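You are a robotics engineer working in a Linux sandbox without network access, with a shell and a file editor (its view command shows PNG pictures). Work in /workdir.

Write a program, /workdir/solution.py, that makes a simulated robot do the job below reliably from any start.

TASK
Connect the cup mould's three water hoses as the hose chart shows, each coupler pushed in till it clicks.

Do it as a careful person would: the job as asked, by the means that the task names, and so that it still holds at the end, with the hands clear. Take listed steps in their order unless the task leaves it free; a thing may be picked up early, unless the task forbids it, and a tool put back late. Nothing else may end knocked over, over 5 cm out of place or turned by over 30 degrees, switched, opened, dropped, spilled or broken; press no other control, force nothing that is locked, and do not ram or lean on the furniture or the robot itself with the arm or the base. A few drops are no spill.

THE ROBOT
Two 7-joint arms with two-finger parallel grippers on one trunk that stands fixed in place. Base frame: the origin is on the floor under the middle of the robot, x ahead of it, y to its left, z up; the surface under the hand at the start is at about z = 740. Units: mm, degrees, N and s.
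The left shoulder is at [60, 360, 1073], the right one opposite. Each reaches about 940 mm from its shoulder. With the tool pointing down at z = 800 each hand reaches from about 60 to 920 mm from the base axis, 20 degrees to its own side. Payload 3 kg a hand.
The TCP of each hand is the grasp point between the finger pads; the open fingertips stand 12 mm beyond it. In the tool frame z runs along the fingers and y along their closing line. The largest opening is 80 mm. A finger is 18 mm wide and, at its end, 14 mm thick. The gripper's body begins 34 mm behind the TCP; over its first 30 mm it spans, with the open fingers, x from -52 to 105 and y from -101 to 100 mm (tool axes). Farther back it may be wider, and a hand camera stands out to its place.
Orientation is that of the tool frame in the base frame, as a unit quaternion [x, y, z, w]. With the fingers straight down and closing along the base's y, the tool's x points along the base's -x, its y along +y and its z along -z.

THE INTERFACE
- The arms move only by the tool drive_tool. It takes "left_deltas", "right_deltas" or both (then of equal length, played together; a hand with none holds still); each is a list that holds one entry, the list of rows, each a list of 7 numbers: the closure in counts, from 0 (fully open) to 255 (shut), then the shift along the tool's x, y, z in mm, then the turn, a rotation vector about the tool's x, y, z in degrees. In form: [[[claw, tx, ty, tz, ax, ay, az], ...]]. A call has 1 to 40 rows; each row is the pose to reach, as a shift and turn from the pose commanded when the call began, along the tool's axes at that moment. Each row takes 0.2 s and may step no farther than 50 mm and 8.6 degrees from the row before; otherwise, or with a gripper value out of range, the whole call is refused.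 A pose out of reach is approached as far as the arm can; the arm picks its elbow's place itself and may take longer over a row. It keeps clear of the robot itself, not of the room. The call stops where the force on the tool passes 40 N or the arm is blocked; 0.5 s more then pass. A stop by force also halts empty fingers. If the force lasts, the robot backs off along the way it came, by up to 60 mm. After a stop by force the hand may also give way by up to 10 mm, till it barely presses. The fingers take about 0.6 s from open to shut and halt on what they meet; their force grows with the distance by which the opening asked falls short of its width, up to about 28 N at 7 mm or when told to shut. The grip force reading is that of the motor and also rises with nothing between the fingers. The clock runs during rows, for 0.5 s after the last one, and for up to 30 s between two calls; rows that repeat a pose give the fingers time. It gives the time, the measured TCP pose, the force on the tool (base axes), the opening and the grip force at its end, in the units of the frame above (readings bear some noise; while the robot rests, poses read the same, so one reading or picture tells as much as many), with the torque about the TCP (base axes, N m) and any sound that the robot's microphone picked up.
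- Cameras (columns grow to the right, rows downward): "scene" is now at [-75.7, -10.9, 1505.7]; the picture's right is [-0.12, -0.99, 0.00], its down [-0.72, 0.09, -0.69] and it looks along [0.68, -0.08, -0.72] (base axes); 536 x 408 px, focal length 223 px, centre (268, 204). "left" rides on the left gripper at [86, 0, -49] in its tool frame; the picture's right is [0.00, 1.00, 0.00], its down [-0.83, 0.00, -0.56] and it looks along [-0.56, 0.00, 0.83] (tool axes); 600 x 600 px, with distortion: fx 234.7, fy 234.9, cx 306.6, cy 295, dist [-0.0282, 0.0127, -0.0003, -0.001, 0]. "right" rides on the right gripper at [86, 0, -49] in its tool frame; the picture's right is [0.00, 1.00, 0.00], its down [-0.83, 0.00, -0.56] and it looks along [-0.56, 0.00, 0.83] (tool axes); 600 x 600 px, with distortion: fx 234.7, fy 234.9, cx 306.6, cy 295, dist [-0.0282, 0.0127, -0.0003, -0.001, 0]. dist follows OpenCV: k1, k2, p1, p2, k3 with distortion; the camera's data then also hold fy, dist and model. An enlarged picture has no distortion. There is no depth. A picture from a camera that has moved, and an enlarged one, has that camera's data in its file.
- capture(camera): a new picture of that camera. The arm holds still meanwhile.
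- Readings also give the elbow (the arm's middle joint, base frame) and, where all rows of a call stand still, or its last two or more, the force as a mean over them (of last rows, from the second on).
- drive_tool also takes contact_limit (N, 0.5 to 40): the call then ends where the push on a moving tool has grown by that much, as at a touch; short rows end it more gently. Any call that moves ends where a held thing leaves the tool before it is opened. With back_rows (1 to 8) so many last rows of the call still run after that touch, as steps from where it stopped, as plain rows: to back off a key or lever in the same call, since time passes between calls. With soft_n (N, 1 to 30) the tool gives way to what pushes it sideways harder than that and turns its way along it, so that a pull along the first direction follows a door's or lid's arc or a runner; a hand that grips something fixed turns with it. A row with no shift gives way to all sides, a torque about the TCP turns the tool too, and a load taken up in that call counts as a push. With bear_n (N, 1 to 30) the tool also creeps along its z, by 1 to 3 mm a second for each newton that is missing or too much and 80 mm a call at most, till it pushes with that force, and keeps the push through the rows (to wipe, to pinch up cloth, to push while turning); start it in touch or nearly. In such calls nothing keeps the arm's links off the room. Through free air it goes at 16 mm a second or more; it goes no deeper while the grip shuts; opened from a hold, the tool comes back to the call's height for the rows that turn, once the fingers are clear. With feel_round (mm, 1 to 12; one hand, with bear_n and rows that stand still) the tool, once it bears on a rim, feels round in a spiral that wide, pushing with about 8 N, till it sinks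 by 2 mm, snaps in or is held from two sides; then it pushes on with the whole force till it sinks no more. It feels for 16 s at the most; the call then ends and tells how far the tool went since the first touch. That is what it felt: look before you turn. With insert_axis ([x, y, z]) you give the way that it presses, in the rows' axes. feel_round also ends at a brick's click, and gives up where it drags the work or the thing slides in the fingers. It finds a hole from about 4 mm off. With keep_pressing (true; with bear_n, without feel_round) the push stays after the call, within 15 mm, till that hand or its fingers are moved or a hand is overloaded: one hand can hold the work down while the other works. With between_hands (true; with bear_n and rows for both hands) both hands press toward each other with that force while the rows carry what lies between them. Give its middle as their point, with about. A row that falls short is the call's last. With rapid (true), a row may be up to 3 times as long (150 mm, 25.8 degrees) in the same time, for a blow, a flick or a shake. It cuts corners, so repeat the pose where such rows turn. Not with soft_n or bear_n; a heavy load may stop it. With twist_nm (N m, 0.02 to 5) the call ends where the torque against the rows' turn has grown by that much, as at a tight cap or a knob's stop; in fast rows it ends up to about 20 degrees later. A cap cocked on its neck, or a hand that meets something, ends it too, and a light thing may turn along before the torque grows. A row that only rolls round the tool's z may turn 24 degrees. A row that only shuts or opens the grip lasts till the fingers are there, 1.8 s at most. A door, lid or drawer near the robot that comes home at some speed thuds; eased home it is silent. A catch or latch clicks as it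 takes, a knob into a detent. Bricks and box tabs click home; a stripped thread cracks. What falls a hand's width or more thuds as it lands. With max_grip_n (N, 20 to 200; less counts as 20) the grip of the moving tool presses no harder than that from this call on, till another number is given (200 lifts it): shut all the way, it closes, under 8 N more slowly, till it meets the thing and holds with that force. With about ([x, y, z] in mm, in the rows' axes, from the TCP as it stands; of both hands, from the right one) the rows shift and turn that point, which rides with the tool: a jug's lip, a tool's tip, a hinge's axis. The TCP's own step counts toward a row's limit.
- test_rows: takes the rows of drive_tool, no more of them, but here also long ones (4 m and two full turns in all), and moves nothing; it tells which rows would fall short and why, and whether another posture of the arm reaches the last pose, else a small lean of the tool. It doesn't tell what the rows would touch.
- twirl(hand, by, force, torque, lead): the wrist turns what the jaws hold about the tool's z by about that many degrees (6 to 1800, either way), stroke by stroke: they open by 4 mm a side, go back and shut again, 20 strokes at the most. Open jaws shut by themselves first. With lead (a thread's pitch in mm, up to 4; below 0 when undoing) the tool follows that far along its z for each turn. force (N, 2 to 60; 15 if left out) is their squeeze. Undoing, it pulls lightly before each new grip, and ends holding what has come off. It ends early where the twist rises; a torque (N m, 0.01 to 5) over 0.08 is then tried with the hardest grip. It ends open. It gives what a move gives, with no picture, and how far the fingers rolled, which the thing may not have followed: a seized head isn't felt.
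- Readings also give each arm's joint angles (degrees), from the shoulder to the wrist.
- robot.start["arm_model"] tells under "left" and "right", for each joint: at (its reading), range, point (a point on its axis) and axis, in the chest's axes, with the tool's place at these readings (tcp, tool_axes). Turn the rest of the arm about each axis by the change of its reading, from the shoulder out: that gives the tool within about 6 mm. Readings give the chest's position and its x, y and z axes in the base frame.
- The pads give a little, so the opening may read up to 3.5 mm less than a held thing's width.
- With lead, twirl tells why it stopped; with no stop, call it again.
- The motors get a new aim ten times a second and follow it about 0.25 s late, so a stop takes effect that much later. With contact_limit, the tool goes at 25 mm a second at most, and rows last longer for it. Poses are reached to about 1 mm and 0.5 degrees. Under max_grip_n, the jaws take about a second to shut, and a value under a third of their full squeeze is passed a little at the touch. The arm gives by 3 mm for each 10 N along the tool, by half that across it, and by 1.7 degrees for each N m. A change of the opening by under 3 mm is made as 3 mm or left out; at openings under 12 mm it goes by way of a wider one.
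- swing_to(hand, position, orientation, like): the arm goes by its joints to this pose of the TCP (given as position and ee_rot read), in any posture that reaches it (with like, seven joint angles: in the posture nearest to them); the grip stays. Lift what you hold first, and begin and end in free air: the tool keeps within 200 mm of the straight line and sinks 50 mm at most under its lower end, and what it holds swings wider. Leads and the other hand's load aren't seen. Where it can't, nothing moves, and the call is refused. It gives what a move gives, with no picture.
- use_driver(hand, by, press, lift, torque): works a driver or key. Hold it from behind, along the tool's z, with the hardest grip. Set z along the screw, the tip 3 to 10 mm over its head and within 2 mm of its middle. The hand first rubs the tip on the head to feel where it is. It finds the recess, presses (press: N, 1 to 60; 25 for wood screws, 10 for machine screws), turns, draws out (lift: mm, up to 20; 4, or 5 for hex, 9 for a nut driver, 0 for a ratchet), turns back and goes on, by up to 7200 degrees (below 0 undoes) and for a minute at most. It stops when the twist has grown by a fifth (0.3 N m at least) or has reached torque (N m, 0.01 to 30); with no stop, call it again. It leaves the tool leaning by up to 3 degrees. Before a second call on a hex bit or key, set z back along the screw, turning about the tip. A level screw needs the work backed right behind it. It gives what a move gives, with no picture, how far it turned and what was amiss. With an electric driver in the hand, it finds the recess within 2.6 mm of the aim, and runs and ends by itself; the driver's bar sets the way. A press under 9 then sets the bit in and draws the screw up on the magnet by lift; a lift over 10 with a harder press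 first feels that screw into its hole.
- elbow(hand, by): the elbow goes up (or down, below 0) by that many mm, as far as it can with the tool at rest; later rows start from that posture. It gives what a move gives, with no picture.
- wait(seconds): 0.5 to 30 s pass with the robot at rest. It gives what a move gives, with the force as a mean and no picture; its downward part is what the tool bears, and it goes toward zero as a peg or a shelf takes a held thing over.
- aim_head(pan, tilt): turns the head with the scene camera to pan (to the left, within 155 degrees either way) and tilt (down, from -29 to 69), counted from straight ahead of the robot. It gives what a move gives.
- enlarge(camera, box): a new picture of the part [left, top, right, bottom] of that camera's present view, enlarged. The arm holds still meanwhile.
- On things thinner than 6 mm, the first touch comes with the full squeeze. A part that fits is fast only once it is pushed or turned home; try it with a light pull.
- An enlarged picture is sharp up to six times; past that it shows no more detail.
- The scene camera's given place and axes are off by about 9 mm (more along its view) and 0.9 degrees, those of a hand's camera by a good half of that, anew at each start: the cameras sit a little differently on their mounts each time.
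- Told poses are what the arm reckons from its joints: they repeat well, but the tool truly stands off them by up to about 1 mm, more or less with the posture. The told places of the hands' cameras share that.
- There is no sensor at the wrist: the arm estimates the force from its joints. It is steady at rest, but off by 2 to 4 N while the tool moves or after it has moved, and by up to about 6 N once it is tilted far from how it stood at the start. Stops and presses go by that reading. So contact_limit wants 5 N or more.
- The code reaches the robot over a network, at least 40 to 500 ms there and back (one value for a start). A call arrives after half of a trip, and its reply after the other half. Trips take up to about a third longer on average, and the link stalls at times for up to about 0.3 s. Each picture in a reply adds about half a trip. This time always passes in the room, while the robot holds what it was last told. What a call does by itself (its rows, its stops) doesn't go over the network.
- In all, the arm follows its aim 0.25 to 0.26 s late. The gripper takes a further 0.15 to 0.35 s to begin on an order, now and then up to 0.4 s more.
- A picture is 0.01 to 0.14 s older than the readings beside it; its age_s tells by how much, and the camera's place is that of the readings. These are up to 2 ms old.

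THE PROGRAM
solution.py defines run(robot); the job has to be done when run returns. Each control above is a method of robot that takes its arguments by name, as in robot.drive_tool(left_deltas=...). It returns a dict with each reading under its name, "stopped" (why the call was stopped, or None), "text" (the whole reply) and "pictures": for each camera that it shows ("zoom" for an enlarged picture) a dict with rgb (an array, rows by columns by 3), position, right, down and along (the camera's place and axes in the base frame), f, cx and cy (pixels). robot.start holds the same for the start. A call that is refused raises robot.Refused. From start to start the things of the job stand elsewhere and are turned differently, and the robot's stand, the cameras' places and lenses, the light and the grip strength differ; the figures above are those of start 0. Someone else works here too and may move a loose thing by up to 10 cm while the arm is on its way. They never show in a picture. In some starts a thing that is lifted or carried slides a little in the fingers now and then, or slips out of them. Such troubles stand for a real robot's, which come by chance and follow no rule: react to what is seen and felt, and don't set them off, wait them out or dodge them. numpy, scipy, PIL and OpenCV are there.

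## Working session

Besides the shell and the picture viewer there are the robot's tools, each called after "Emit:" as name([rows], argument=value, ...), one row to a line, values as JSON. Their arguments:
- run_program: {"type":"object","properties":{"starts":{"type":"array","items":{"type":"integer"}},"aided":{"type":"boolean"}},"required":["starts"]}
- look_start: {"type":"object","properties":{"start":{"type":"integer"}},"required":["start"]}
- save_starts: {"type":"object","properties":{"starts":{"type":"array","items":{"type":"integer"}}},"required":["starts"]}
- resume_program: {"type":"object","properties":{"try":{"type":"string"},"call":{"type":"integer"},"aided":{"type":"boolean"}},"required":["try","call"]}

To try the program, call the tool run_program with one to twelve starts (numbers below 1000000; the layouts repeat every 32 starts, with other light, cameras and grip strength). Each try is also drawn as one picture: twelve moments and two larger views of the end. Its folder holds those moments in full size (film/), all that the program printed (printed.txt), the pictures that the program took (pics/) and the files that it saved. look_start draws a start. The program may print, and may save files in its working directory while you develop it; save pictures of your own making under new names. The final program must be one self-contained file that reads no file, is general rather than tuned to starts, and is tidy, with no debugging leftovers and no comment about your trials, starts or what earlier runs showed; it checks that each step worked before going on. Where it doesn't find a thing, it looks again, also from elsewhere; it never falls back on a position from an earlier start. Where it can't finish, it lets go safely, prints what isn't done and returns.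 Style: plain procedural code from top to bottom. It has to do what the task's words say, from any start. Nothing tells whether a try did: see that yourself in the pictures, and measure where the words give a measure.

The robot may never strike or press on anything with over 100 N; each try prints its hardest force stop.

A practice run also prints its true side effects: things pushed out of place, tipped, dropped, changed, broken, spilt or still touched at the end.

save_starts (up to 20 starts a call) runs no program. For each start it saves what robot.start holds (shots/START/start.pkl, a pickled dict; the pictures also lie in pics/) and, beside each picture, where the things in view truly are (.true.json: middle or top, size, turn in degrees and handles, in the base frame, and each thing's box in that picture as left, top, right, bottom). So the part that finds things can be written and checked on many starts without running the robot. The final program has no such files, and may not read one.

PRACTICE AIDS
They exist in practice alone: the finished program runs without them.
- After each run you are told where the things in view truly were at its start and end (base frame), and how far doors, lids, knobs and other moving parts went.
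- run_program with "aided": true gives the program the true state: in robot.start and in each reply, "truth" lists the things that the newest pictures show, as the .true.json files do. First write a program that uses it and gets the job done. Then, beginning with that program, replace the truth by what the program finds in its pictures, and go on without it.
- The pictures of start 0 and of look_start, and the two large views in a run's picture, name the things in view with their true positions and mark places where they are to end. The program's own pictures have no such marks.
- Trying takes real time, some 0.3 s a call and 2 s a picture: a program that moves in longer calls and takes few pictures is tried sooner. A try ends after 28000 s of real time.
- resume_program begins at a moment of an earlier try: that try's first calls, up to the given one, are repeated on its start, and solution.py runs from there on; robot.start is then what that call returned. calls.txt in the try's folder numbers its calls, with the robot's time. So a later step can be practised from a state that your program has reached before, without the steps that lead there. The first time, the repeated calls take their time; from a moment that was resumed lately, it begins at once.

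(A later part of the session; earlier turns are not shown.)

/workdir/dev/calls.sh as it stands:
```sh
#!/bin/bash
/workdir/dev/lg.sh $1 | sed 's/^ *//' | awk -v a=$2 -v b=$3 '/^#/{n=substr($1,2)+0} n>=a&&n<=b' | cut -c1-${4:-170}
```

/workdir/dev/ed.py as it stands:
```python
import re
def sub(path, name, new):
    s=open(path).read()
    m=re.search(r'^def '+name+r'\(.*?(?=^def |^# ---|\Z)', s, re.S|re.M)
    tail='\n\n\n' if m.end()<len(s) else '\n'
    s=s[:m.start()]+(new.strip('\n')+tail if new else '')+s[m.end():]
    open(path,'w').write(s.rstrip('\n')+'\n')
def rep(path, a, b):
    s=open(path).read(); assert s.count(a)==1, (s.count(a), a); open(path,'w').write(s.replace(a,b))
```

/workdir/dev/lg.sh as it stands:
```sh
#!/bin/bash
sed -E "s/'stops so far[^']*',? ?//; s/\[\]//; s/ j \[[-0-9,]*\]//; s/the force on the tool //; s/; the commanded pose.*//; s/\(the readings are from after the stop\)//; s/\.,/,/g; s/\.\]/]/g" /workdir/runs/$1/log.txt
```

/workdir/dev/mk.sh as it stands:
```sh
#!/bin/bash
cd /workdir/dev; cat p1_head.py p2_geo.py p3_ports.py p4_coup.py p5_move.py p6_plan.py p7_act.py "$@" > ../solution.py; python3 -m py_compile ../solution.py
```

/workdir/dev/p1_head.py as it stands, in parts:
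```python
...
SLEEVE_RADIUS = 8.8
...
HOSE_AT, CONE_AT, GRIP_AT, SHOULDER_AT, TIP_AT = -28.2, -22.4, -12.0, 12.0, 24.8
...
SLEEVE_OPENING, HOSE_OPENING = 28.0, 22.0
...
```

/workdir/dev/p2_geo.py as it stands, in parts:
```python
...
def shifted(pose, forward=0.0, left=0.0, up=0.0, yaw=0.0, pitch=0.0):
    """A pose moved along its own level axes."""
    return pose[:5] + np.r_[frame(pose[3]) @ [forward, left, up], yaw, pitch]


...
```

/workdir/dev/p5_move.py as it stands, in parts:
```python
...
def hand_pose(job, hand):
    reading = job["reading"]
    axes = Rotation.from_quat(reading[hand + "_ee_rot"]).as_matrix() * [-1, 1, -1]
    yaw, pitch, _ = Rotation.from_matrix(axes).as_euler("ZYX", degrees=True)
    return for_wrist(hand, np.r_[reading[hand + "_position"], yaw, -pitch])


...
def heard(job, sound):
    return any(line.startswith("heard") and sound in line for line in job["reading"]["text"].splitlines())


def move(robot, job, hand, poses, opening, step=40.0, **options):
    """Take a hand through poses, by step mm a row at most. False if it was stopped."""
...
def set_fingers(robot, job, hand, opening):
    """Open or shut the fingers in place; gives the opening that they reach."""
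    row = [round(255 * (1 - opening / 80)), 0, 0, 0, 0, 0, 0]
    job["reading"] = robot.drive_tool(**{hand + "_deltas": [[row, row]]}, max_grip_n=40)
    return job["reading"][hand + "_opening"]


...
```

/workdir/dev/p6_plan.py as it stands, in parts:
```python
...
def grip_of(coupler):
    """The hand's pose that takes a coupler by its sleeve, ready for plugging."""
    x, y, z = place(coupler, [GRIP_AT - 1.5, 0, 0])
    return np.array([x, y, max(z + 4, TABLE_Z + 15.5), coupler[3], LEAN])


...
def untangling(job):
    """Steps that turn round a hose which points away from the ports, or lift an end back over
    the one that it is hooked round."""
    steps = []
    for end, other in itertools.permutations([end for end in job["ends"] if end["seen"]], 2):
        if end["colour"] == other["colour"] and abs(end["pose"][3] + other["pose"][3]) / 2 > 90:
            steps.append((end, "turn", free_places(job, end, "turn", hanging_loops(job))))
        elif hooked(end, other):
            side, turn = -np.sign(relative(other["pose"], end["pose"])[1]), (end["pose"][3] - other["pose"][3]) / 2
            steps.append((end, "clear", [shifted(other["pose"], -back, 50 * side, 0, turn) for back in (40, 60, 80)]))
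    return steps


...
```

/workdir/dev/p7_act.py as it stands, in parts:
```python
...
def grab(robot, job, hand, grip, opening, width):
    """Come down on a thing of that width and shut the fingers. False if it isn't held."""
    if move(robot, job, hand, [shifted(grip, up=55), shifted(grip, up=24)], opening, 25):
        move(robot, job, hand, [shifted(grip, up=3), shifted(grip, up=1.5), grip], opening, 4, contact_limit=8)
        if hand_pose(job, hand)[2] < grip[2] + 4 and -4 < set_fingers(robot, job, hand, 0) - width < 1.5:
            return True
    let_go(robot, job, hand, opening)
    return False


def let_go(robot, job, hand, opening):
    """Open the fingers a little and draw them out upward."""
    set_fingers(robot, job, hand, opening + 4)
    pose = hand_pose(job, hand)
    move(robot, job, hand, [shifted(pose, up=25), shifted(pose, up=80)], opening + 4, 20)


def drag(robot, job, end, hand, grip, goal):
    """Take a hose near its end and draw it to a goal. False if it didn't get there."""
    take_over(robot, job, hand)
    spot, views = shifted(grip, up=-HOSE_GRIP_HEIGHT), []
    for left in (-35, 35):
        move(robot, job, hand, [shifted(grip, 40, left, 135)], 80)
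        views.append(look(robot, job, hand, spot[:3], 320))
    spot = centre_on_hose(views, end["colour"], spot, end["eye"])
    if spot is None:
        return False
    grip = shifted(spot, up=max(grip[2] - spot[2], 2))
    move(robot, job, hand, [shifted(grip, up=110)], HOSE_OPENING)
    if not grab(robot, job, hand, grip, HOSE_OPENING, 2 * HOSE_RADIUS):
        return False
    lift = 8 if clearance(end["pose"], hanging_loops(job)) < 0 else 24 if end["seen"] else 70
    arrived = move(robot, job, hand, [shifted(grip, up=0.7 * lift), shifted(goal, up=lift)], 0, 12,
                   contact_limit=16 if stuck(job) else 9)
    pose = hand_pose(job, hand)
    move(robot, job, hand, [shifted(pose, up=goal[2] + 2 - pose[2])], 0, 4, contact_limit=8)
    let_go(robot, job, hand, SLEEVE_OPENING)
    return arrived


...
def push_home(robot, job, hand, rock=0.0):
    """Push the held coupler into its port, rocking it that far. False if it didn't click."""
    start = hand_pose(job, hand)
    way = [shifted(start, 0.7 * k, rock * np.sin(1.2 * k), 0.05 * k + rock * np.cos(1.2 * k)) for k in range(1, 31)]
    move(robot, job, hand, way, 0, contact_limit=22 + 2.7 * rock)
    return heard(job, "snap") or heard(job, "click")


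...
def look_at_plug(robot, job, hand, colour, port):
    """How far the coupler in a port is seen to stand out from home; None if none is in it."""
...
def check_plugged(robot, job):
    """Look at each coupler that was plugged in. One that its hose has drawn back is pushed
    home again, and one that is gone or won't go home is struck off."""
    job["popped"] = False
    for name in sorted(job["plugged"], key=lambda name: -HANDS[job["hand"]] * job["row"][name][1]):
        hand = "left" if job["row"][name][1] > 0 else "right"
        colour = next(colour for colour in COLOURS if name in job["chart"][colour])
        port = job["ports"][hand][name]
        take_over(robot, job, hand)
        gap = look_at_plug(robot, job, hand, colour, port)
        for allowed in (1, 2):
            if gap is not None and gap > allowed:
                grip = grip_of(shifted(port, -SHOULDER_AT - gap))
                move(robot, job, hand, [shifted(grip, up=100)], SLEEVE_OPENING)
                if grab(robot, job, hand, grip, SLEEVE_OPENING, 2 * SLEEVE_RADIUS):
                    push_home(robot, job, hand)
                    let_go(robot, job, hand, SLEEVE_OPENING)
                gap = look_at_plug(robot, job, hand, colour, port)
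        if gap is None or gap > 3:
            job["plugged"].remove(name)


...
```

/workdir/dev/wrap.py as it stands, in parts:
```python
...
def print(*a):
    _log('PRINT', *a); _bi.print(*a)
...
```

View /workdir/v/a.png

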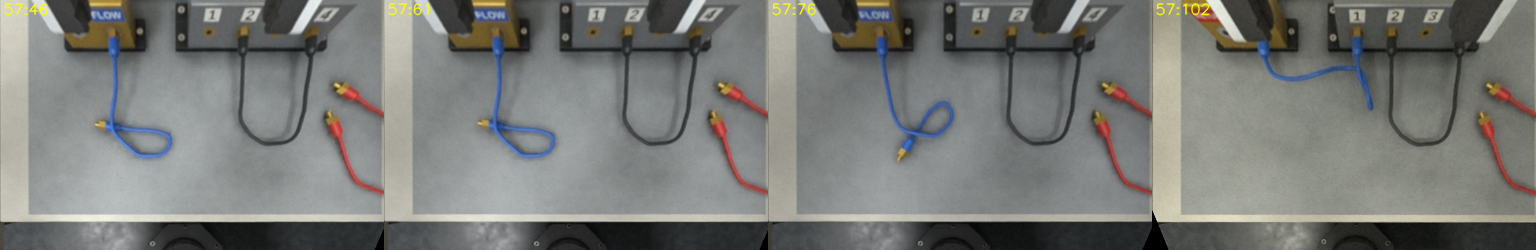

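Emit:
run_program(starts=[57,89,121,32,37,39,41,43,45,51,62,70])

```text
start 57: the program ran to its end; ended at 459 s after 247 calls; force stops 0; side effects: none; picture: runs/021_start57/film.png
truly, at the start (base frame, mm): blue hose middle [522.0, 110.0, 747.0]; blue coupler middle [593.0, 211.0, 749.0], turned 26.0 degrees; blue coupler middle [648.0, 118.0, 749.0], turned 40.0 degrees; black hose middle [508.0, 38.0, 746.0]; black coupler middle [631.0, 43.0, 750.0], turned 156.0 degrees; black coupler middle [591.0, -59.0, 749.0], turned -23.0 degrees; red hose middle [527.0, -230.0, 745.0]; red coupler middle [630.0, -116.0, 749.0], turned 19.0 degrees; red coupler middle [672.0, -281.0, 749.0], turned 0.0 degrees; steel dowel middle [590.0, -605.0, 768.0], turned -90.0 degrees; steel dowel middle [646.0, -605.0, 768.0], turned -90.0 degrees; dowel block middle [618.0, -605.0, 751.0], turned -90.0 degrees; finger pad middle [508.0, -616.0, 755.0], turned -90.0 degrees
truly, at the end (base frame, mm): blue hose middle [613.0, 34.0, 778.0]; blue coupler middle [714.0, 147.0, 790.0], turned -85.0 degrees; blue coupler middle [714.0, -20.0, 790.0], turned -81.0 degrees; black hose middle [609.0, -112.0, 774.0]; black coupler middle [714.0, -79.0, 790.0], turned -95.0 degrees; black coupler middle [714.0, -199.0, 790.0], turned -87.0 degrees; red hose middle [616.0, 36.0, 783.0]; red coupler middle [714.0, 212.0, 790.0], turned -87.0 degrees; red coupler middle [714.0, -139.0, 790.0], turned 75.0 degrees; steel dowel middle [646.0, -605.0, 768.0], turned -90.0 degrees; steel dowel middle [590.0, -605.0, 768.0], turned -90.0 degrees; dowel block middle [618.0, -605.0, 751.0], turned -90.0 degrees; finger pad middle [508.0, -616.0, 755.0], turned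 -90.0 degrees; gripper finger middle [508.0, -728.0, 780.0], turned 90.0 degrees; riser block middle [548.0, 770.0, 762.0], turned -90.0 degrees; locating ring middle [703.0, 817.0, 745.0], turned -90.0 degrees
All three hoses are connected.

start 89: the program ran to its end; ended at 646 s after 340 calls; force stops 0; side effects: none; picture: runs/021_start89/film.png
truly, at the start (base frame, mm): blue hose middle [522.0, 109.0, 747.0]; blue coupler middle [593.0, 211.0, 749.0], turned 26.0 degrees; blue coupler middle [648.0, 117.0, 749.0], turned 40.0 degrees; black hose middle [508.0, 38.0, 746.0]; black coupler middle [631.0, 42.0, 750.0], turned 156.0 degrees; black coupler middle [591.0, -59.0, 749.0], turned -23.0 degrees; red hose middle [526.0, -230.0, 745.0]; red coupler middle [630.0, -116.0, 749.0], turned 19.0 degrees; red coupler middle [671.0, -281.0, 749.0], turned 0.0 degrees
truly, at the end (base frame, mm): blue hose middle [606.0, 64.0, 773.0]; blue coupler middle [714.0, 148.0, 790.0], turned -88.0 degrees; blue coupler middle [714.0, -20.0, 790.0], turned -87.0 degrees; black hose middle [603.0, -139.0, 773.0]; black coupler middle [714.0, -80.0, 790.0], turned -89.0 degrees; black coupler middle [714.0, -200.0, 789.0], turned -21.0 degrees; red hose middle [617.0, 35.0, 781.0]; red coupler middle [714.0, 211.0, 790.0], turned -87.0 degrees; red coupler middle [714.0, -140.0, 790.0], turned -66.0 degrees; steel dowel middle [646.0, -605.0, 768.0], turned -90.0 degrees; steel dowel middle [590.0, -605.0, 768.0], turned -90.0 degrees; dowel block middle [618.0, -605.0, 751.0], turned -90.0 degrees; finger pad middle [508.0, -616.0, 755.0], turned -90.0 degrees; gripper finger middle [508.0, -729.0, 780.0], turned 90.0 degrees; riser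 block middle [548.0, 770.0, 762.0], turned -90.0 degrees; locating ring middle [703.0, 817.0, 745.0], turned -90.0 degrees
All three hoses are connected.

start 121: the program ran to its end; ended at 505 s after 266 calls; force stops 0; side effects: none; picture: runs/021_start121/film.png
truly, at the start (base frame, mm): blue hose middle [522.0, 110.0, 747.0]; blue coupler middle [593.0, 211.0, 749.0], turned 26.0 degrees; blue coupler middle [648.0, 118.0, 749.0], turned 40.0 degrees; black hose middle [508.0, 38.0, 746.0]; black coupler middle [631.0, 43.0, 750.0], turned 156.0 degrees; black coupler middle [591.0, -59.0, 749.0], turned -23.0 degrees; red hose middle [527.0, -230.0, 745.0]; red coupler middle [630.0, -116.0, 749.0], turned 19.0 degrees; red coupler middle [672.0, -281.0, 749.0], turned 0.0 degrees; hose chart middle [937.0, 11.0, 873.0], turned -88.0 degrees
truly, at the end (base frame, mm): blue hose middle [606.0, 64.0, 773.0]; blue coupler middle [714.0, 148.0, 790.0], turned -87.0 degrees; blue coupler middle [714.0, -20.0, 790.0], turned -79.0 degrees; black hose middle [603.0, -140.0, 774.0]; black coupler middle [714.0, -80.0, 790.0], turned -88.0 degrees; black coupler middle [715.0, -200.0, 790.0], turned -87.0 degrees; red hose middle [617.0, 36.0, 781.0]; red coupler middle [714.0, 212.0, 790.0], turned -87.0 degrees; red coupler middle [714.0, -139.0, 790.0], turned 85.0 degrees; steel dowel middle [646.0, -605.0, 768.0], turned -90.0 degrees; steel dowel middle [590.0, -605.0, 768.0], turned -90.0 degrees; dowel block middle [618.0, -605.0, 751.0], turned -90.0 degrees; finger pad middle [508.0, -616.0, 755.0], turned -90.0 degrees; gripper finger middle [508.0, -728.0, 780.0], turned 90.0 degrees; riser block middle [548.0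, 770.0, 762.0], turned -90.0 degrees; locating ring middle [703.0, 817.0, 745.0], turned -90.0 degrees
All three hoses are connected.

start 32: the program ran to its end; ended at 445 s after 248 calls; force stops 0; side effects: none; picture: runs/021_start32/film.png
truly, at the start (base frame, mm): blue hose middle [484.0, 64.0, 746.0]; blue coupler middle [604.0, 106.0, 749.0], turned -7.0 degrees; blue coupler middle [589.0, -9.0, 750.0], turned 176.0 degrees; black hose middle [595.0, 18.0, 745.0]; black coupler middle [710.0, 69.0, 749.0], turned -2.0 degrees; black coupler middle [706.0, -41.0, 749.0], turned -1.0 degrees; red hose middle [544.0, -162.0, 745.0]; red coupler middle [697.0, -145.0, 749.0], turned -22.0 degrees; red coupler middle [619.0, -296.0, 749.0], turned -41.0 degrees
truly, at the end (base frame, mm): blue hose middle [656.0, 64.0, 772.0]; blue coupler middle [764.0, 148.0, 790.0], turned -85.0 degrees; blue coupler middle [764.0, -20.0, 790.0], turned -68.0 degrees; black hose middle [653.0, -140.0, 772.0]; black coupler middle [764.0, -80.0, 789.0], turned -57.0 degrees; black coupler middle [764.0, -200.0, 790.0], turned -4.0 degrees; red hose middle [667.0, 36.0, 780.0]; red coupler middle [764.0, 212.0, 790.0], turned -86.0 degrees; red coupler middle [764.0, -139.0, 790.0], turned 66.0 degrees; steel dowel middle [640.0, -605.0, 768.0], turned -90.0 degrees; steel dowel middle [696.0, -605.0, 768.0], turned -90.0 degrees; dowel block middle [668.0, -605.0, 751.0], turned -90.0 degrees; finger pad middle [558.0, -616.0, 755.0], turned -90.0 degrees; gripper finger middle [558.0, -728.0, 780.0], turned 90.0 degrees; riser block middle [598.0, 770.0, 762.0], turned -90.0 degrees; riser block middle [598.0, 845.0, 762.0], turned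 -90.0 degrees
All three hoses are connected.

start 37: the program ran to its end; ended at 337 s after 191 calls; force stops 0; side effects: none; picture: runs/021_start37/film.png
truly, at the start (base frame, mm): blue hose middle [537.0, 167.0, 745.0]; blue coupler middle [663.0, 159.0, 749.0], turned -29.0 degrees; blue coupler middle [609.0, 63.0, 749.0], turned -31.0 degrees; black hose middle [482.0, -107.0, 745.0]; black coupler middle [587.0, -39.0, 749.0], turned 7.0 degrees; black coupler middle [601.0, -148.0, 749.0], turned 8.0 degrees; red hose middle [568.0, -459.0, 745.0]; red coupler middle [630.0, -318.0, 749.0], turned 38.0 degrees; red coupler middle [722.0, -461.0, 749.0], turned 19.0 degrees
truly, at the end (base frame, mm): blue hose middle [606.0, -37.0, 773.0]; blue coupler middle [714.0, 48.0, 790.0], turned -87.0 degrees; blue coupler middle [714.0, -120.0, 790.0], turned -87.0 degrees; black hose middle [603.0, -240.0, 774.0]; black coupler middle [714.0, -180.0, 790.0], turned -88.0 degrees; black coupler middle [714.0, -300.0, 790.0], turned -87.0 degrees; red hose middle [617.0, -65.0, 781.0]; red coupler middle [714.0, 111.0, 790.0], turned -85.0 degrees; red coupler middle [714.0, -240.0, 790.0], turned -88.0 degrees; riser block middle [548.0, 670.0, 762.0], turned -90.0 degrees; steel dowel middle [646.0, -705.0, 768.0], turned -90.0 degrees; steel dowel middle [590.0, -705.0, 768.0], turned -90.0 degrees; dowel block middle [618.0, -705.0, 751.0], turned -90.0 degrees; locating ring middle [703.0, 717.0, 745.0], turned -90.0 degrees; finger pad middle [508.0, -716.0, 755.0], turned -90.0 degrees; riser block middle [548.0, 745.0, 762.0], turned -90.0 degrees
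All three hoses are connected.

start 39: the program ran to its end; ended at 454 s after 227 calls; force stops 0; side effects: none; picture: runs/021_start39/film.png
truly, at the start (base frame, mm): blue hose middle [594.0, 209.0, 745.0]; blue coupler middle [718.0, 227.0, 749.0], turned -17.0 degrees; blue coupler middle [685.0, 122.0, 749.0], turned -19.0 degrees; black hose middle [605.0, -24.0, 745.0]; black coupler middle [730.0, -17.0, 749.0], turned -23.0 degrees; black coupler middle [688.0, -118.0, 749.0], turned -21.0 degrees; red hose middle [589.0, -332.0, 745.0]; red coupler middle [682.0, -210.0, 749.0], turned 24.0 degrees; red coupler middle [738.0, -371.0, 749.0], turned 5.0 degrees
truly, at the end (base frame, mm): blue hose middle [656.0, 14.0, 773.0]; blue coupler middle [764.0, 98.0, 790.0], turned -85.0 degrees; blue coupler middle [764.0, -70.0, 790.0], turned -79.0 degrees; black hose middle [653.0, -190.0, 774.0]; black coupler middle [764.0, -130.0, 790.0], turned -88.0 degrees; black coupler middle [765.0, -250.0, 790.0], turned -80.0 degrees; red hose middle [667.0, -14.0, 781.0]; red coupler middle [764.0, 162.0, 790.0], turned -86.0 degrees; red coupler middle [764.0, -189.0, 790.0], turned -88.0 degrees; steel dowel middle [640.0, -655.0, 768.0], turned -90.0 degrees; steel dowel middle [696.0, -655.0, 768.0], turned -90.0 degrees; dowel block middle [668.0, -655.0, 751.0], turned -90.0 degrees; finger pad middle [558.0, -666.0, 755.0], turned -90.0 degrees; riser block middle [598.0, 720.0, 762.0], turned -90.0 degrees; riser block middle [598.0, 795.0, 762.0], turned -90.0 degrees; gripper finger middle [558.0, -778.0, 780.0], turned 90.0 degrees
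All three hoses are connected.

start 41: the program ran to its end; ended at 347 s after 209 calls; force stops 0; side effects: none; picture: runs/021_start41/film.png
truly, at the start (base frame, mm): blue hose middle [555.0, 293.0, 745.0]; blue coupler middle [680.0, 278.0, 749.0], turned -32.0 degrees; blue coupler middle [620.0, 185.0, 749.0], turned -35.0 degrees; black hose middle [550.0, 40.0, 745.0]; black coupler middle [661.0, 99.0, 749.0], turned 2.0 degrees; black coupler middle [665.0, -11.0, 749.0], turned 3.0 degrees; red hose middle [547.0, -180.0, 745.0]; red coupler middle [664.0, -80.0, 749.0], turned 12.0 degrees; red coupler middle [684.0, -249.0, 749.0], turned -7.0 degrees
truly, at the end (base frame, mm): blue hose middle [606.0, 64.0, 773.0]; blue coupler middle [714.0, 148.0, 790.0], turned -86.0 degrees; blue coupler middle [714.0, -20.0, 790.0], turned -46.0 degrees; black hose middle [603.0, -140.0, 774.0]; black coupler middle [714.0, -80.0, 790.0], turned -87.0 degrees; black coupler middle [715.0, -200.0, 790.0], turned -78.0 degrees; red hose middle [617.0, 36.0, 781.0]; red coupler middle [714.0, 211.0, 790.0], turned -86.0 degrees; red coupler middle [714.0, -139.0, 790.0], turned -85.0 degrees; steel dowel middle [646.0, -605.0, 768.0], turned -90.0 degrees; steel dowel middle [590.0, -605.0, 768.0], turned -90.0 degrees; dowel block middle [618.0, -605.0, 751.0], turned -90.0 degrees; finger pad middle [508.0, -616.0, 755.0], turned -90.0 degrees; gripper finger middle [508.0, -728.0, 780.0], turned 90.0 degrees; riser block middle [548.0, 770.0, 762.0], turned -90.0 degrees; locating ring middle [703.0, 817.0, 745.0], turned -90.0 degrees
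All three hoses are connected.

start 43: the program ran to its end; ended at 344 s after 209 calls; force stops 0; side effects: none; picture: runs/021_start43/film.png
truly, at the start (base frame, mm): blue hose middle [544.0, 204.0, 745.0]; blue coupler middle [669.0, 219.0, 749.0], turned -18.0 degrees; blue coupler middle [633.0, 115.0, 749.0], turned -21.0 degrees; black hose middle [499.0, -17.0, 745.0]; black coupler middle [606.0, 49.0, 749.0], turned 6.0 degrees; black coupler middle [617.0, -60.0, 749.0], turned 7.0 degrees; red hose middle [513.0, -292.0, 745.0]; red coupler middle [593.0, -161.0, 749.0], turned 30.0 degrees; red coupler middle [665.0, -315.0, 749.0], turned 11.0 degrees; hose chart middle [943.0, -32.0, 873.0], turned -90.0 degrees
truly, at the end (base frame, mm): blue hose middle [606.0, 64.0, 773.0]; blue coupler middle [714.0, 148.0, 790.0], turned -86.0 degrees; blue coupler middle [714.0, -20.0, 790.0], turned -75.0 degrees; black hose middle [603.0, -140.0, 774.0]; black coupler middle [714.0, -80.0, 790.0], turned -87.0 degrees; black coupler middle [714.0, -200.0, 790.0], turned -45.0 degrees; red hose middle [617.0, 35.0, 781.0]; red coupler middle [714.0, 211.0, 790.0], turned -87.0 degrees; red coupler middle [714.0, -140.0, 790.0], turned 87.0 degrees; steel dowel middle [646.0, -605.0, 768.0], turned -90.0 degrees; steel dowel middle [590.0, -605.0, 768.0], turned -90.0 degrees; dowel block middle [618.0, -605.0, 751.0], turned -90.0 degrees; finger pad middle [508.0, -616.0, 755.0], turned -90.0 degrees; gripper finger middle [508.0, -729.0, 780.0], turned 90.0 degrees; riser block middle [548.0, 770.0, 762.0], turned -90.0 degrees; locating ring middle [703.0, 817.0, 745.0], turned -90.0 degrees
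All three hoses are connected.

start 45: the program ran to its end; ended at 362 s after 210 calls; force stops 1, the hardest at 40 N; side effects: none; picture: runs/021_start45/film.png
truly, at the start (base frame, mm): blue hose middle [509.0, 144.0, 745.0]; blue coupler middle [634.0, 155.0, 749.0], turned -17.0 degrees; blue coupler middle [595.0, 52.0, 749.0], turned -28.0 degrees; black hose middle [581.0, -37.0, 745.0]; black coupler middle [685.0, 27.0, 749.0], turned 6.0 degrees; black coupler middle [697.0, -56.0, 749.0], turned 20.0 degrees; red hose middle [566.0, -198.0, 745.0]; red coupler middle [709.0, -152.0, 749.0], turned -18.0 degrees; red coupler middle [670.0, -314.0, 749.0], turned -26.0 degrees
truly, at the end (base frame, mm): blue hose middle [656.0, 14.0, 773.0]; blue coupler middle [764.0, 98.0, 790.0], turned -86.0 degrees; blue coupler middle [765.0, -70.0, 790.0], turned -86.0 degrees; black hose middle [653.0, -190.0, 774.0]; black coupler middle [764.0, -130.0, 790.0], turned -86.0 degrees; black coupler middle [765.0, -250.0, 790.0], turned -80.0 degrees; red hose middle [667.0, -14.0, 781.0]; red coupler middle [764.0, 162.0, 790.0], turned -85.0 degrees; red coupler middle [764.0, -189.0, 790.0], turned 79.0 degrees; steel dowel middle [640.0, -655.0, 768.0], turned -90.0 degrees; steel dowel middle [696.0, -655.0, 768.0], turned -90.0 degrees; dowel block middle [668.0, -655.0, 751.0], turned -90.0 degrees; finger pad middle [558.0, -666.0, 755.0], turned -90.0 degrees; riser block middle [598.0, 720.0, 762.0], turned -90.0 degrees; riser block middle [598.0, 795.0, 762.0], turned -90.0 degrees; gripper finger middle [558.0, -778.0, 780.0], turned 90.0 degrees
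All three hoses are connected.

start 51: the program ran to its end; ended at 418 s after 250 calls; force stops 0; side effects: none; picture: runs/021_start51/film.png
truly, at the start (base frame, mm): blue hose middle [429.0, 304.0, 745.0]; blue coupler middle [553.0, 320.0, 749.0], turned -18.0 degrees; blue coupler middle [518.0, 216.0, 749.0], turned -24.0 degrees; black hose middle [514.0, 152.0, 745.0]; black coupler middle [630.0, 215.0, 749.0], turned -10.0 degrees; black coupler middle [622.0, 105.0, 749.0], turned -5.0 degrees; red hose middle [459.0, -198.0, 745.0]; red coupler middle [520.0, -56.0, 749.0], turned 38.0 degrees; red coupler middle [613.0, -199.0, 749.0], turned 19.0 degrees
truly, at the end (base frame, mm): blue hose middle [556.0, 164.0, 774.0]; blue coupler middle [664.0, 248.0, 790.0], turned -89.0 degrees; blue coupler middle [664.0, 80.0, 790.0], turned -64.0 degrees; black hose middle [554.0, -55.0, 773.0]; black coupler middle [664.0, 20.0, 790.0], turned -87.0 degrees; black coupler middle [664.0, -100.0, 790.0], turned -38.0 degrees; red hose middle [567.0, 135.0, 782.0]; red coupler middle [664.0, 312.0, 790.0], turned -87.0 degrees; red coupler middle [664.0, -39.0, 790.0], turned 88.0 degrees; steel dowel middle [596.0, -505.0, 768.0], turned -90.0 degrees; steel dowel middle [540.0, -505.0, 768.0], turned -90.0 degrees; dowel block middle [568.0, -505.0, 751.0], turned -90.0 degrees; finger pad middle [458.0, -516.0, 755.0], turned -90.0 degrees; gripper finger middle [458.0, -628.0, 780.0], turned 90.0 degrees; leaflet middle [872.0, -720.0, 873.0], turned -90.0 degrees; gripper finger middle [458.0, -811.0, 780.0], turned -90.0 degrees
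All three hoses are connected.

start 62: the program ran to its end; ended at 404 s after 223 calls; force stops 0; side effects: none; picture: runs/021_start62/film.png
truly, at the start (base frame, mm): blue hose middle [566.0, 125.0, 745.0]; blue coupler middle [677.0, 183.0, 749.0], turned 2.0 degrees; blue coupler middle [680.0, 73.0, 749.0], turned 0.0 degrees; black hose middle [554.0, -149.0, 745.0]; black coupler middle [628.0, -47.0, 749.0], turned 27.0 degrees; black coupler middle [680.0, -145.0, 749.0], turned 30.0 degrees; red hose middle [505.0, -287.0, 747.0]; red coupler middle [633.0, -205.0, 750.0], turned 159.0 degrees; red coupler middle [633.0, -368.0, 749.0], turned 1.0 degrees; finger pad middle [558.0, -716.0, 755.0], turned -90.0 degrees
truly, at the end (base frame, mm): blue hose middle [656.0, -36.0, 772.0]; blue coupler middle [764.0, 48.0, 789.0], turned -73.0 degrees; blue coupler middle [765.0, -120.0, 790.0], turned -83.0 degrees; black hose middle [653.0, -240.0, 774.0]; black coupler middle [764.0, -180.0, 790.0], turned -86.0 degrees; black coupler middle [765.0, -300.0, 790.0], turned -85.0 degrees; red hose middle [667.0, -65.0, 781.0]; red coupler middle [764.0, 112.0, 790.0], turned -86.0 degrees; red coupler middle [765.0, -239.0, 790.0], turned -89.0 degrees; riser block middle [598.0, 670.0, 762.0], turned -90.0 degrees; steel dowel middle [640.0, -705.0, 768.0], turned -90.0 degrees; steel dowel middle [696.0, -705.0, 768.0], turned -90.0 degrees; dowel block middle [668.0, -705.0, 751.0], turned -90.0 degrees; finger pad middle [558.0, -716.0, 755.0], turned -90.0 degrees; riser block middle [598.0, 745.0, 762.0], turned -90.0 degrees; locating ring middle [753.0, 717.0, 745.0], turned -90.0 degrees
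All three hoses are connected.

start 70: the program ran to its end; ended at 410 s after 219 calls; force stops 0; side effects: none; picture: runs/021_start70/film.png
truly, at the start (base frame, mm): blue hose middle [504.0, 221.0, 745.0]; blue coupler middle [603.0, 299.0, 749.0], turned 13.0 degrees; blue coupler middle [626.0, 192.0, 749.0], turned 10.0 degrees; black hose middle [523.0, -69.0, 747.0]; black coupler middle [627.0, -5.0, 749.0], turned -9.0 degrees; black coupler middle [643.0, -103.0, 749.0], turned -30.0 degrees; red hose middle [535.0, -157.0, 745.0]; red coupler middle [656.0, -61.0, 749.0], turned 7.0 degrees; red coupler middle [670.0, -231.0, 749.0], turned -8.0 degrees; steel dowel middle [590.0, -555.0, 768.0], turned -90.0 degrees; steel dowel middle [646.0, -555.0, 768.0], turned -90.0 degrees; dowel block middle [618.0, -555.0, 751.0], turned -90.0 degrees; finger pad middle [508.0, -566.0, 755.0], turned -90.0 degrees
truly, at the end (base frame, mm): blue hose middle [606.0, 114.0, 773.0]; blue coupler middle [714.0, 198.0, 790.0], turned -88.0 degrees; blue coupler middle [714.0, 30.0, 790.0], turned -77.0 degrees; black hose middle [603.0, -91.0, 774.0]; black coupler middle [714.0, -30.0, 790.0], turned -87.0 degrees; black coupler middle [714.0, -150.0, 790.0], turned -86.0 degrees; red hose middle [617.0, 86.0, 781.0]; red coupler middle [714.0, 262.0, 790.0], turned -86.0 degrees; red coupler middle [714.0, -89.0, 790.0], turned -65.0 degrees; steel dowel middle [646.0, -555.0, 768.0], turned -90.0 degrees; steel dowel middle [590.0, -555.0, 768.0], turned -90.0 degrees; dowel block middle [618.0, -555.0, 751.0], turned -90.0 degrees; finger pad middle [508.0, -566.0, 755.0], turned -90.0 degrees; gripper finger middle [508.0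, -678.0, 780.0], turned 90.0 degrees; riser block middle [548.0, 820.0, 762.0], turned -90.0 degrees; gripper finger middle [508.0, -861.0, 780.0], turned -90.0 degrees
All three hoses are connected.
```

```bash
cd /workdir/dev; python3 sm.py 021
```

```text
== 32 | 32 clear:F | 49 clear:1 | 64 clear:R | 81 r:4 ok | 101 r:2 again ok | 125 l:1 ok | 147 l:F ok | 167 plug:R | 184 l:R ok | 207 r:3 ok | CHECK DONE 248
== 37 | 32 clear:R | 47 r:4 ok | 67 r:2 ok | 87 r:1 ok | 107 l:F ok | 129 r:R ok | 152 r:3 ok | CHECK DONE 191
== 39 | 32 clear:R | 47 r:4 ok | 67 r:2 ok | 87 l:1 | 103 r:1 ok | 125 l:F ok | 147 r:R | 164 l:R ok | 186 r:3 ok | CHECK DONE 227
== 41 | 32 clear:R | 47 r:4 ok | 67 r:2 ok | 87 l:1 ok | 109 l:F ok | 129 r:R | 145 l:R ok | 168 r:3 ok | CHECK DONE 209
== 43 | 32 clear:R | 47 r:4 ok | 67 r:2 ok | 87 l:1 ok | 109 l:F ok | 129 r:R | 145 l:R ok | 168 r:3 ok | CHECK DONE 209
== 45 | 32 clear:R STOP#40@40 | 47 r:4 ok | 67 r:2 ok | 87 r:1 ok | 107 l:F ok | 129 plug:R | 146 l:R ok | 169 r:3 ok | CHECK DONE 210
== 51 | 32 clear:R | 47 plug:4 | 64 r:4 ok | 86 l:2 ok | 108 l:1 ok | 128 l:F ok | 148 l:R ok | 169 r:3 ok | CHECK 2.50 !push_home 3.00 !push_home 3.00 !push_home 2.00 !push_home DONE 250
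== 57 | 32 clear:2 | 49 clear:R | 66 r:4 ok | 86 clear:2 | 103 r:2 [0.6,-0,-2.9,-7.5]1.71) [0,0.1,-2.7,-7.1]1.27) ok | 125 l:1 ok | 147 l:F ok | 167 r:R | 183 l:R ok | 206 r:3 ok | CHECK DONE 247
== 62 | 32 clear:3 | 47 clear:R | 62 r:4 ok | 82 r:2 ok | 102 r:1 ok | 122 l:F ok | 144 r:R | 160 l:R ok | 182 r:3 ok | CHECK DONE 223
== 70 | 32 r:4 ok | 52 clear:R !drag | 67 r:2 ok | 87 l:1 ok | 109 l:F ok | 129 r:R | 145 l:R ok | 168 r:3 ok | CHECK 2.00 !push_home DONE 219
== 89 | 32 clear:2 | 49 clear:2 | 64 clear:R | 81 clear:F | 98 clear:1 !drag | 110 clear:1 | 125 clear:1 | 140 r:4 ok | 162 clear:1 | 183 plug:2 | 198 r:2 ok | 218 l:1 ok | 240 l:F ok | 260 r:R | 276 l:R ok | 299 r:3 ok | CHECK DONE 340
== 121 | 32 clear:2 | 49 clear:R | 66 clear:2 | 83 r:4 ok | 105 l:1 ok | 127 plug:2 | 144 r:2 ok | 164 l:F ok | 186 r:R | 202 l:R ok | 225 r:3 ok | CHECK DONE 266
```

```bash
cd /workdir/dev; ./calls.sh 021_start45 36 43 330 | cut -c1-330; echo; ./lg.sh 021_start51 | grep -E "snap|gap_at|contact_limit': 22" | sed -E "s/\{.*stopped in/ /; s/\(r.*asked//; s/\(l.*asked//" | cut -c1-130; python3 sv.py 021_start57:49,86,103,125 021_start89:49,64,98,140 021_start121:49,66,83,105
```

```text
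#37 t=46.6 r n=2 c=185 [669.9,-139.6,863,-16.4,-0] F [2.5,-0.5,2.1] op 21.6  
#38 t=48.4 r n=5 c=185 [670,-139.1,777.9,-16.4,-0.1] F [-1.5,-0.7,2.6] op 21.6  
#39 t=50.7 r n=8 c=185 [669.7,-140.3,753.9,-16,-0.1] F [-0.6,0.4,3.1] op 21.6 {'contact_limit': 8} 
#40 t=52.1 r n=2 c=255 [670.5,-140.7,753.9,-16,-0.1] F [-1,-0.7,1.7] op 6.4 {'max_grip_n': 40} ['stopped in row 2 (right hand): passed its limit at 40 N 
#41 t=60.3 r n=17 c=255 [561.4,-276,777.5,-16.3,-0] F [1.7,1.6,1.2] op 6.4 {'contact_limit': 9} 
#42 t=62.1 r n=6 c=255 [561.5,-275.6,755.2,-16.3,-0] F [1.3,0.2,3.3] op 6.4 {'contact_limit': 8} 
#43 t=63.6 r n=2 c=153 [561.5,-275.6,755.2,-16.3,-0] F [1.3,0.1,3.4] op 32.5 {'max_grip_n': 40} 

        #81 t=131.1 r n=30 c=255 [652.3,-98.4,796,0.5,14.7] F [-1.1,2.2,-4.1] op 16.5   row 23 
        #103 t=172.2 l n=30 c=255 [652.8,19.7,796.8,-0,12.2] F [-2.1,-2,-0.1] op 16.7   row 20 
        #123 t=208.8 l n=30 c=255 [653.7,79.6,797.2,-0.1,14.4] F [-2.4,-0.8,-1.4] op 16.7   row 23 
        #143 t=245.5 l n=30 c=255 [654.4,248,796.7,-0.1,13.3] F [-2.1,-2,-2.3] op 16.7   row 21 
        #164 t=288.9 l n=30 c=255 [654.1,312,796.5,-0.3,11.9] F [-2.5,-4.8,1.9] op 16.4   row 20 
        #186 t=331.8 r n=30 c=255 [651.3,-38.5,798,0.8,14.9] F [-4.6,1.6,-4.1] op 16.7   row 19 
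  = gap_at view191 black [679.3,-97.8,790.9,0.9,0] -> 2.50 
    #196 t=347.0 r n=30 c=255 [651.2,-98.6,795,0.8,14.6] F [-0.8,-0.9,0.9] op 16.7   row 12 
  = gap_at view201 black [679.3,-97.8,790.9,0.9,0] -> 3.00 
    #206 t=362.4 r n=30 c=255 [650.9,-98.6,795.4,0.4,14.5] F [-1.4,-0.7,-1.6] op 16.7   row 12 
  = gap_at view211 black [679.3,-97.8,790.9,0.9,0] -> 3.00 
  = gap_at view214 red [678.4,-37.8,790.5,0.9,0] -> 1.50 
    #219 t=379.3 r n=30 c=255 [651.7,-38.6,794.7,0.4,14.8] F [-0.4,0.9,-0.2] op 16.7   row 11 
  = gap_at view224 red [678.4,-37.8,790.5,0.9,0] -> 1.50 
  = gap_at view229 black [679.5,19.8,789.9,0,0] -> 2.00 
    #234 t=402.7 l n=30 c=255 [652.1,19.5,793.8,-0.1,14.7] F [0,-1.6,0.6] op 16.7   row 12 
  = gap_at view239 black [679.5,19.8,789.9,0,0] -> 1.00 
  = gap_at view242 blue [679.5,79.8,789.6,0,0] -> 0.50 
  = gap_at view245 blue [679.4,249,788.8,0,0] -> -0.50 
  = gap_at view248 red [679.4,313,788.5,0,0] -> 0.50 
```

View /workdir/v/a.png

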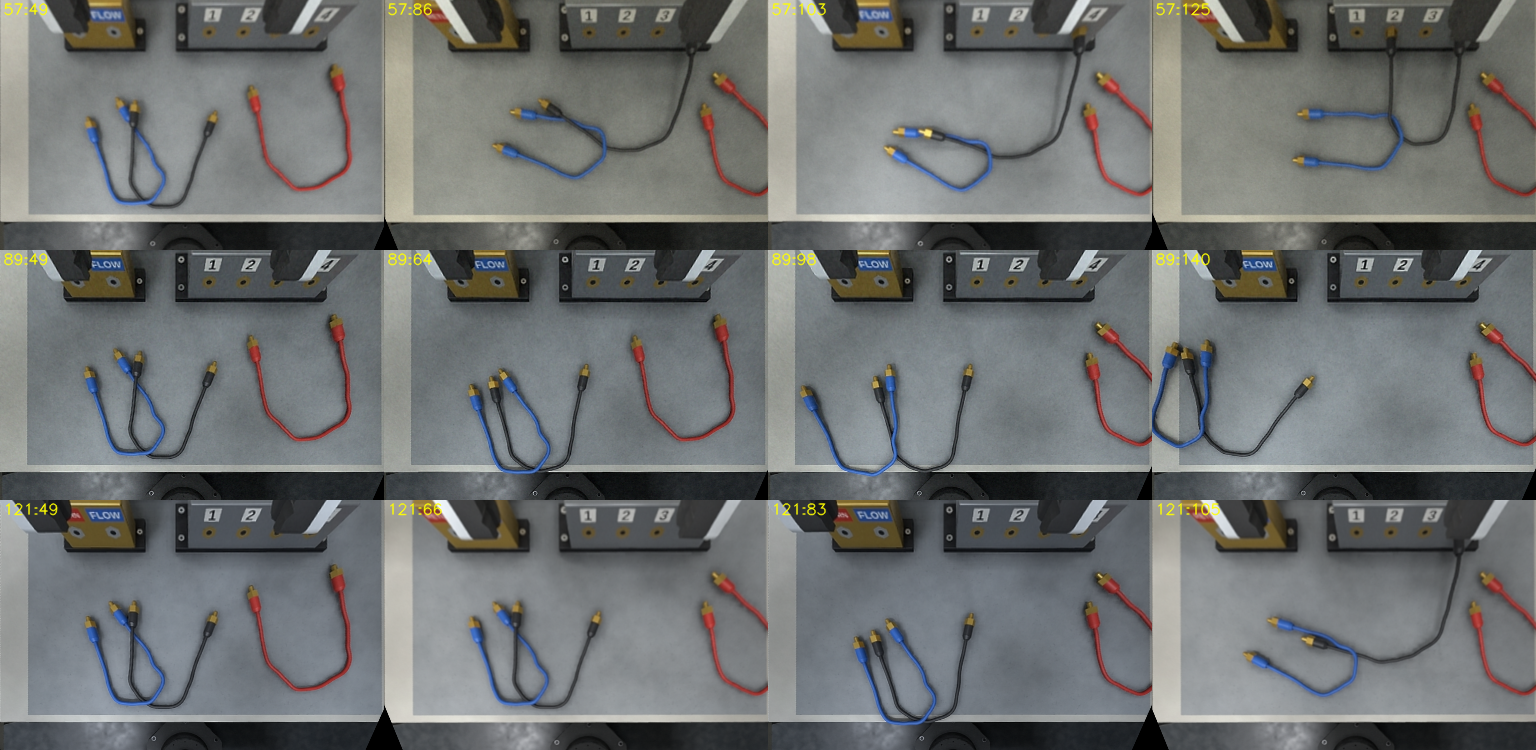

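```bash
cd /workdir/dev; grep "^ *#40 " ../runs/021_start45/log.txt | cut -c120-600; grep -h "thud" ../runs/0*/log.txt | cut -c1-110; grep -h "n=2 c=255" ../runs/0{18,19,21}_*/log.txt | grep max_grip | python3 -c "
import sys,re,numpy as np
R=[]
for l in sys.stdin:
    m=re.search(r'c=255 (\[.*?\]) F (\[.*?\]) op (\S+)',l); R.append([eval(m[1])[2],eval(m[2])[2],float(m[3])])
R=np.array(R); H=R[R[:,2]<12]
for lo,hi in ((750,753),(753,753.5),(753.5,754),(754,755),(755,790)):
    s=H[(H[:,0]>=lo)&(H[:,0]<hi)]
    if len(s): print(lo,hi,len(s),s[:,1].mean().round(1),s[:,1].max(),s[:,2].min(),s[:,2].mean().round(1))
"; grep "gap_at" ../runs/021_*/log.txt | awk '{print $NF}' | sort -n | uniq -c | tr -s ' \n' ' '; grep calibrate ../runs/021_start51/log.txt | cut -c60-420
```

```text
': 40} ['stopped in row 2 (right hand): the force on the tool passed its limit at 40 N (the readings are from after the stop); the commanded pose is now the measured one']
    #84 t=149.9 r n=2 c=255 [637.8,-47.3,753.6,12.9,0.2] F [-2.5,-2.3,0.9] op 6.6 j [21,46,8,100,-10,34,22]  [
    #329 t=616.7 l n=5 c=172 [461.1,28.3,835.6,-132.4,-0.1] F [2.,0.7,-3.2] op 25.4 j [7,23,31,132,-23,30,-76]
    #146 t=248.8 r n=2 c=255 [558.2,-222.9,753.4,20.1,-0.1] F [-1.1,-0.4,0.7] op 6.2 j [9,31,5,131,-9,18,2] {'
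    #387 t=644.2 l n=2 c=255 [581.6,116.2,753.1,72.5,-0.2] F [-0.1,1.2,-0.1] op 6.2 j [30,37,-5,119,8,25,92] {
750 753 9 0.8 2.7 5.9 6.2
753 753.5 31 0.7 2.6 5.8 6.2
753.5 754 43 1.0 3.3 5.9 6.3
754 755 12 0.9 2.6 5.9 6.5
755 790 4 1.8 3.4 5.9 6.2
 3 -1.50 10 -1.00 22 -0.50 22 0.00 7 0.50 6 1.00 2 1.50 2 2.00 1 2.50 2 3.00 85.3,314.4,789.,0.5,0.],FLOW:[ -> ([-6.9,7.4,8.8,0.2,0.4,-0.2] {RETURN:[679.4,313.,788.5,0.,0.],FLOW:[679.4,249.,788.8,0.,0.],1:[679.5,79.8,789.6,0.,0.],2:[679.5,19.8,789.9,0.,0.],3:[679.5,-40.2,790.2,0.,0.],4:[679.6,-100.2,790.5,0.,0.]}) 
[685.3,314.4,789.,0.5,0.],FLOW:[ -> ([-2.,4.6,4.2,-0.2,0.5,0.5] {RETURN:[673.2,314.,788.2,0.9,0.],FLOW:[674.1,250.,788.6,0.9,0.],1:[676.6,82.1,789.7,0.9,0.],2:[677.5,22.2,790.1,0.9,0.],3:[678.4,-37.8,790.5,0.9,0.],4:[679.3,-97.8,790.9,0.9,0.]}) 
```

```bash
cd /workdir/dev; python3 - <<'E'
from ed import *
sub('p5_move.py','set_fingers','''def set_fingers(robot, job, hand, *openings):
    """Take the fingers through these openings in place; gives the one that they reach."""
    rows = [[round(255 * (1 - opening / 80)), 0, 0, 0, 0, 0, 0] for opening in (*openings, openings[-1])]
    job["reading"] = robot.drive_tool(**{hand + "_deltas": [rows]}, max_grip_n=40)
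    job["popped"] |= heard(job, "pop")
    return job["reading"][hand + "_opening"]
''')
rep('p7_act.py','''        if hand_pose(job, hand)[2] < grip[2] + 4 and -4 < set_fingers(robot, job, hand, 0) - width < 1.5:
''','''        down = hand_pose(job, hand)[2] < grip[2] + 4
        if down and -4 < set_fingers(robot, job, hand, width + 5, width - 1, 0) - width < 1.5:
''')
rep('p7_act.py','and shut the fingers. False','and shut the fingers gently. False')
rep('p7_act.py','else 24 if end["seen"] else 70','else 50 if end["seen"] else 70')
rep('p7_act.py','''        for allowed in (1, 2):
            if gap is not None and gap > allowed:
                grip = grip_of(shifted(port, -SHOULDER_AT - gap))
                move(robot, job, hand, [shifted(grip, up=100)], SLEEVE_OPENING)
                if grab(robot, job, hand, grip, SLEEVE_OPENING, 2 * SLEEVE_RADIUS):
                    push_home(robot, job, hand)
                    let_go(robot, job, hand, SLEEVE_OPENING)
                gap = look_at_plug(robot, job, hand, colour, port)
        if gap is None or gap > 3:
''','''        if gap is not None and gap > 1:
            grip = grip_of(shifted(port, -SHOULDER_AT - gap))
            move(robot, job, hand, [shifted(grip, up=100)], SLEEVE_OPENING)
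            if grab(robot, job, hand, grip, SLEEVE_OPENING, 2 * SLEEVE_RADIUS):
                push_home(robot, job, hand)
                let_go(robot, job, hand, SLEEVE_OPENING)
            gap = look_at_plug(robot, job, hand, colour, port)
        if gap is None or gap > 4.5:
''')
rep('p6_plan.py','-back, 50 * side, 0, turn) for back in (40, 60, 80)]','-back, 65 * side, 0, turn) for back in (0, 20, 40)]')
E
./mk.sh main.py wrap.py
```

```text
(no output)
```

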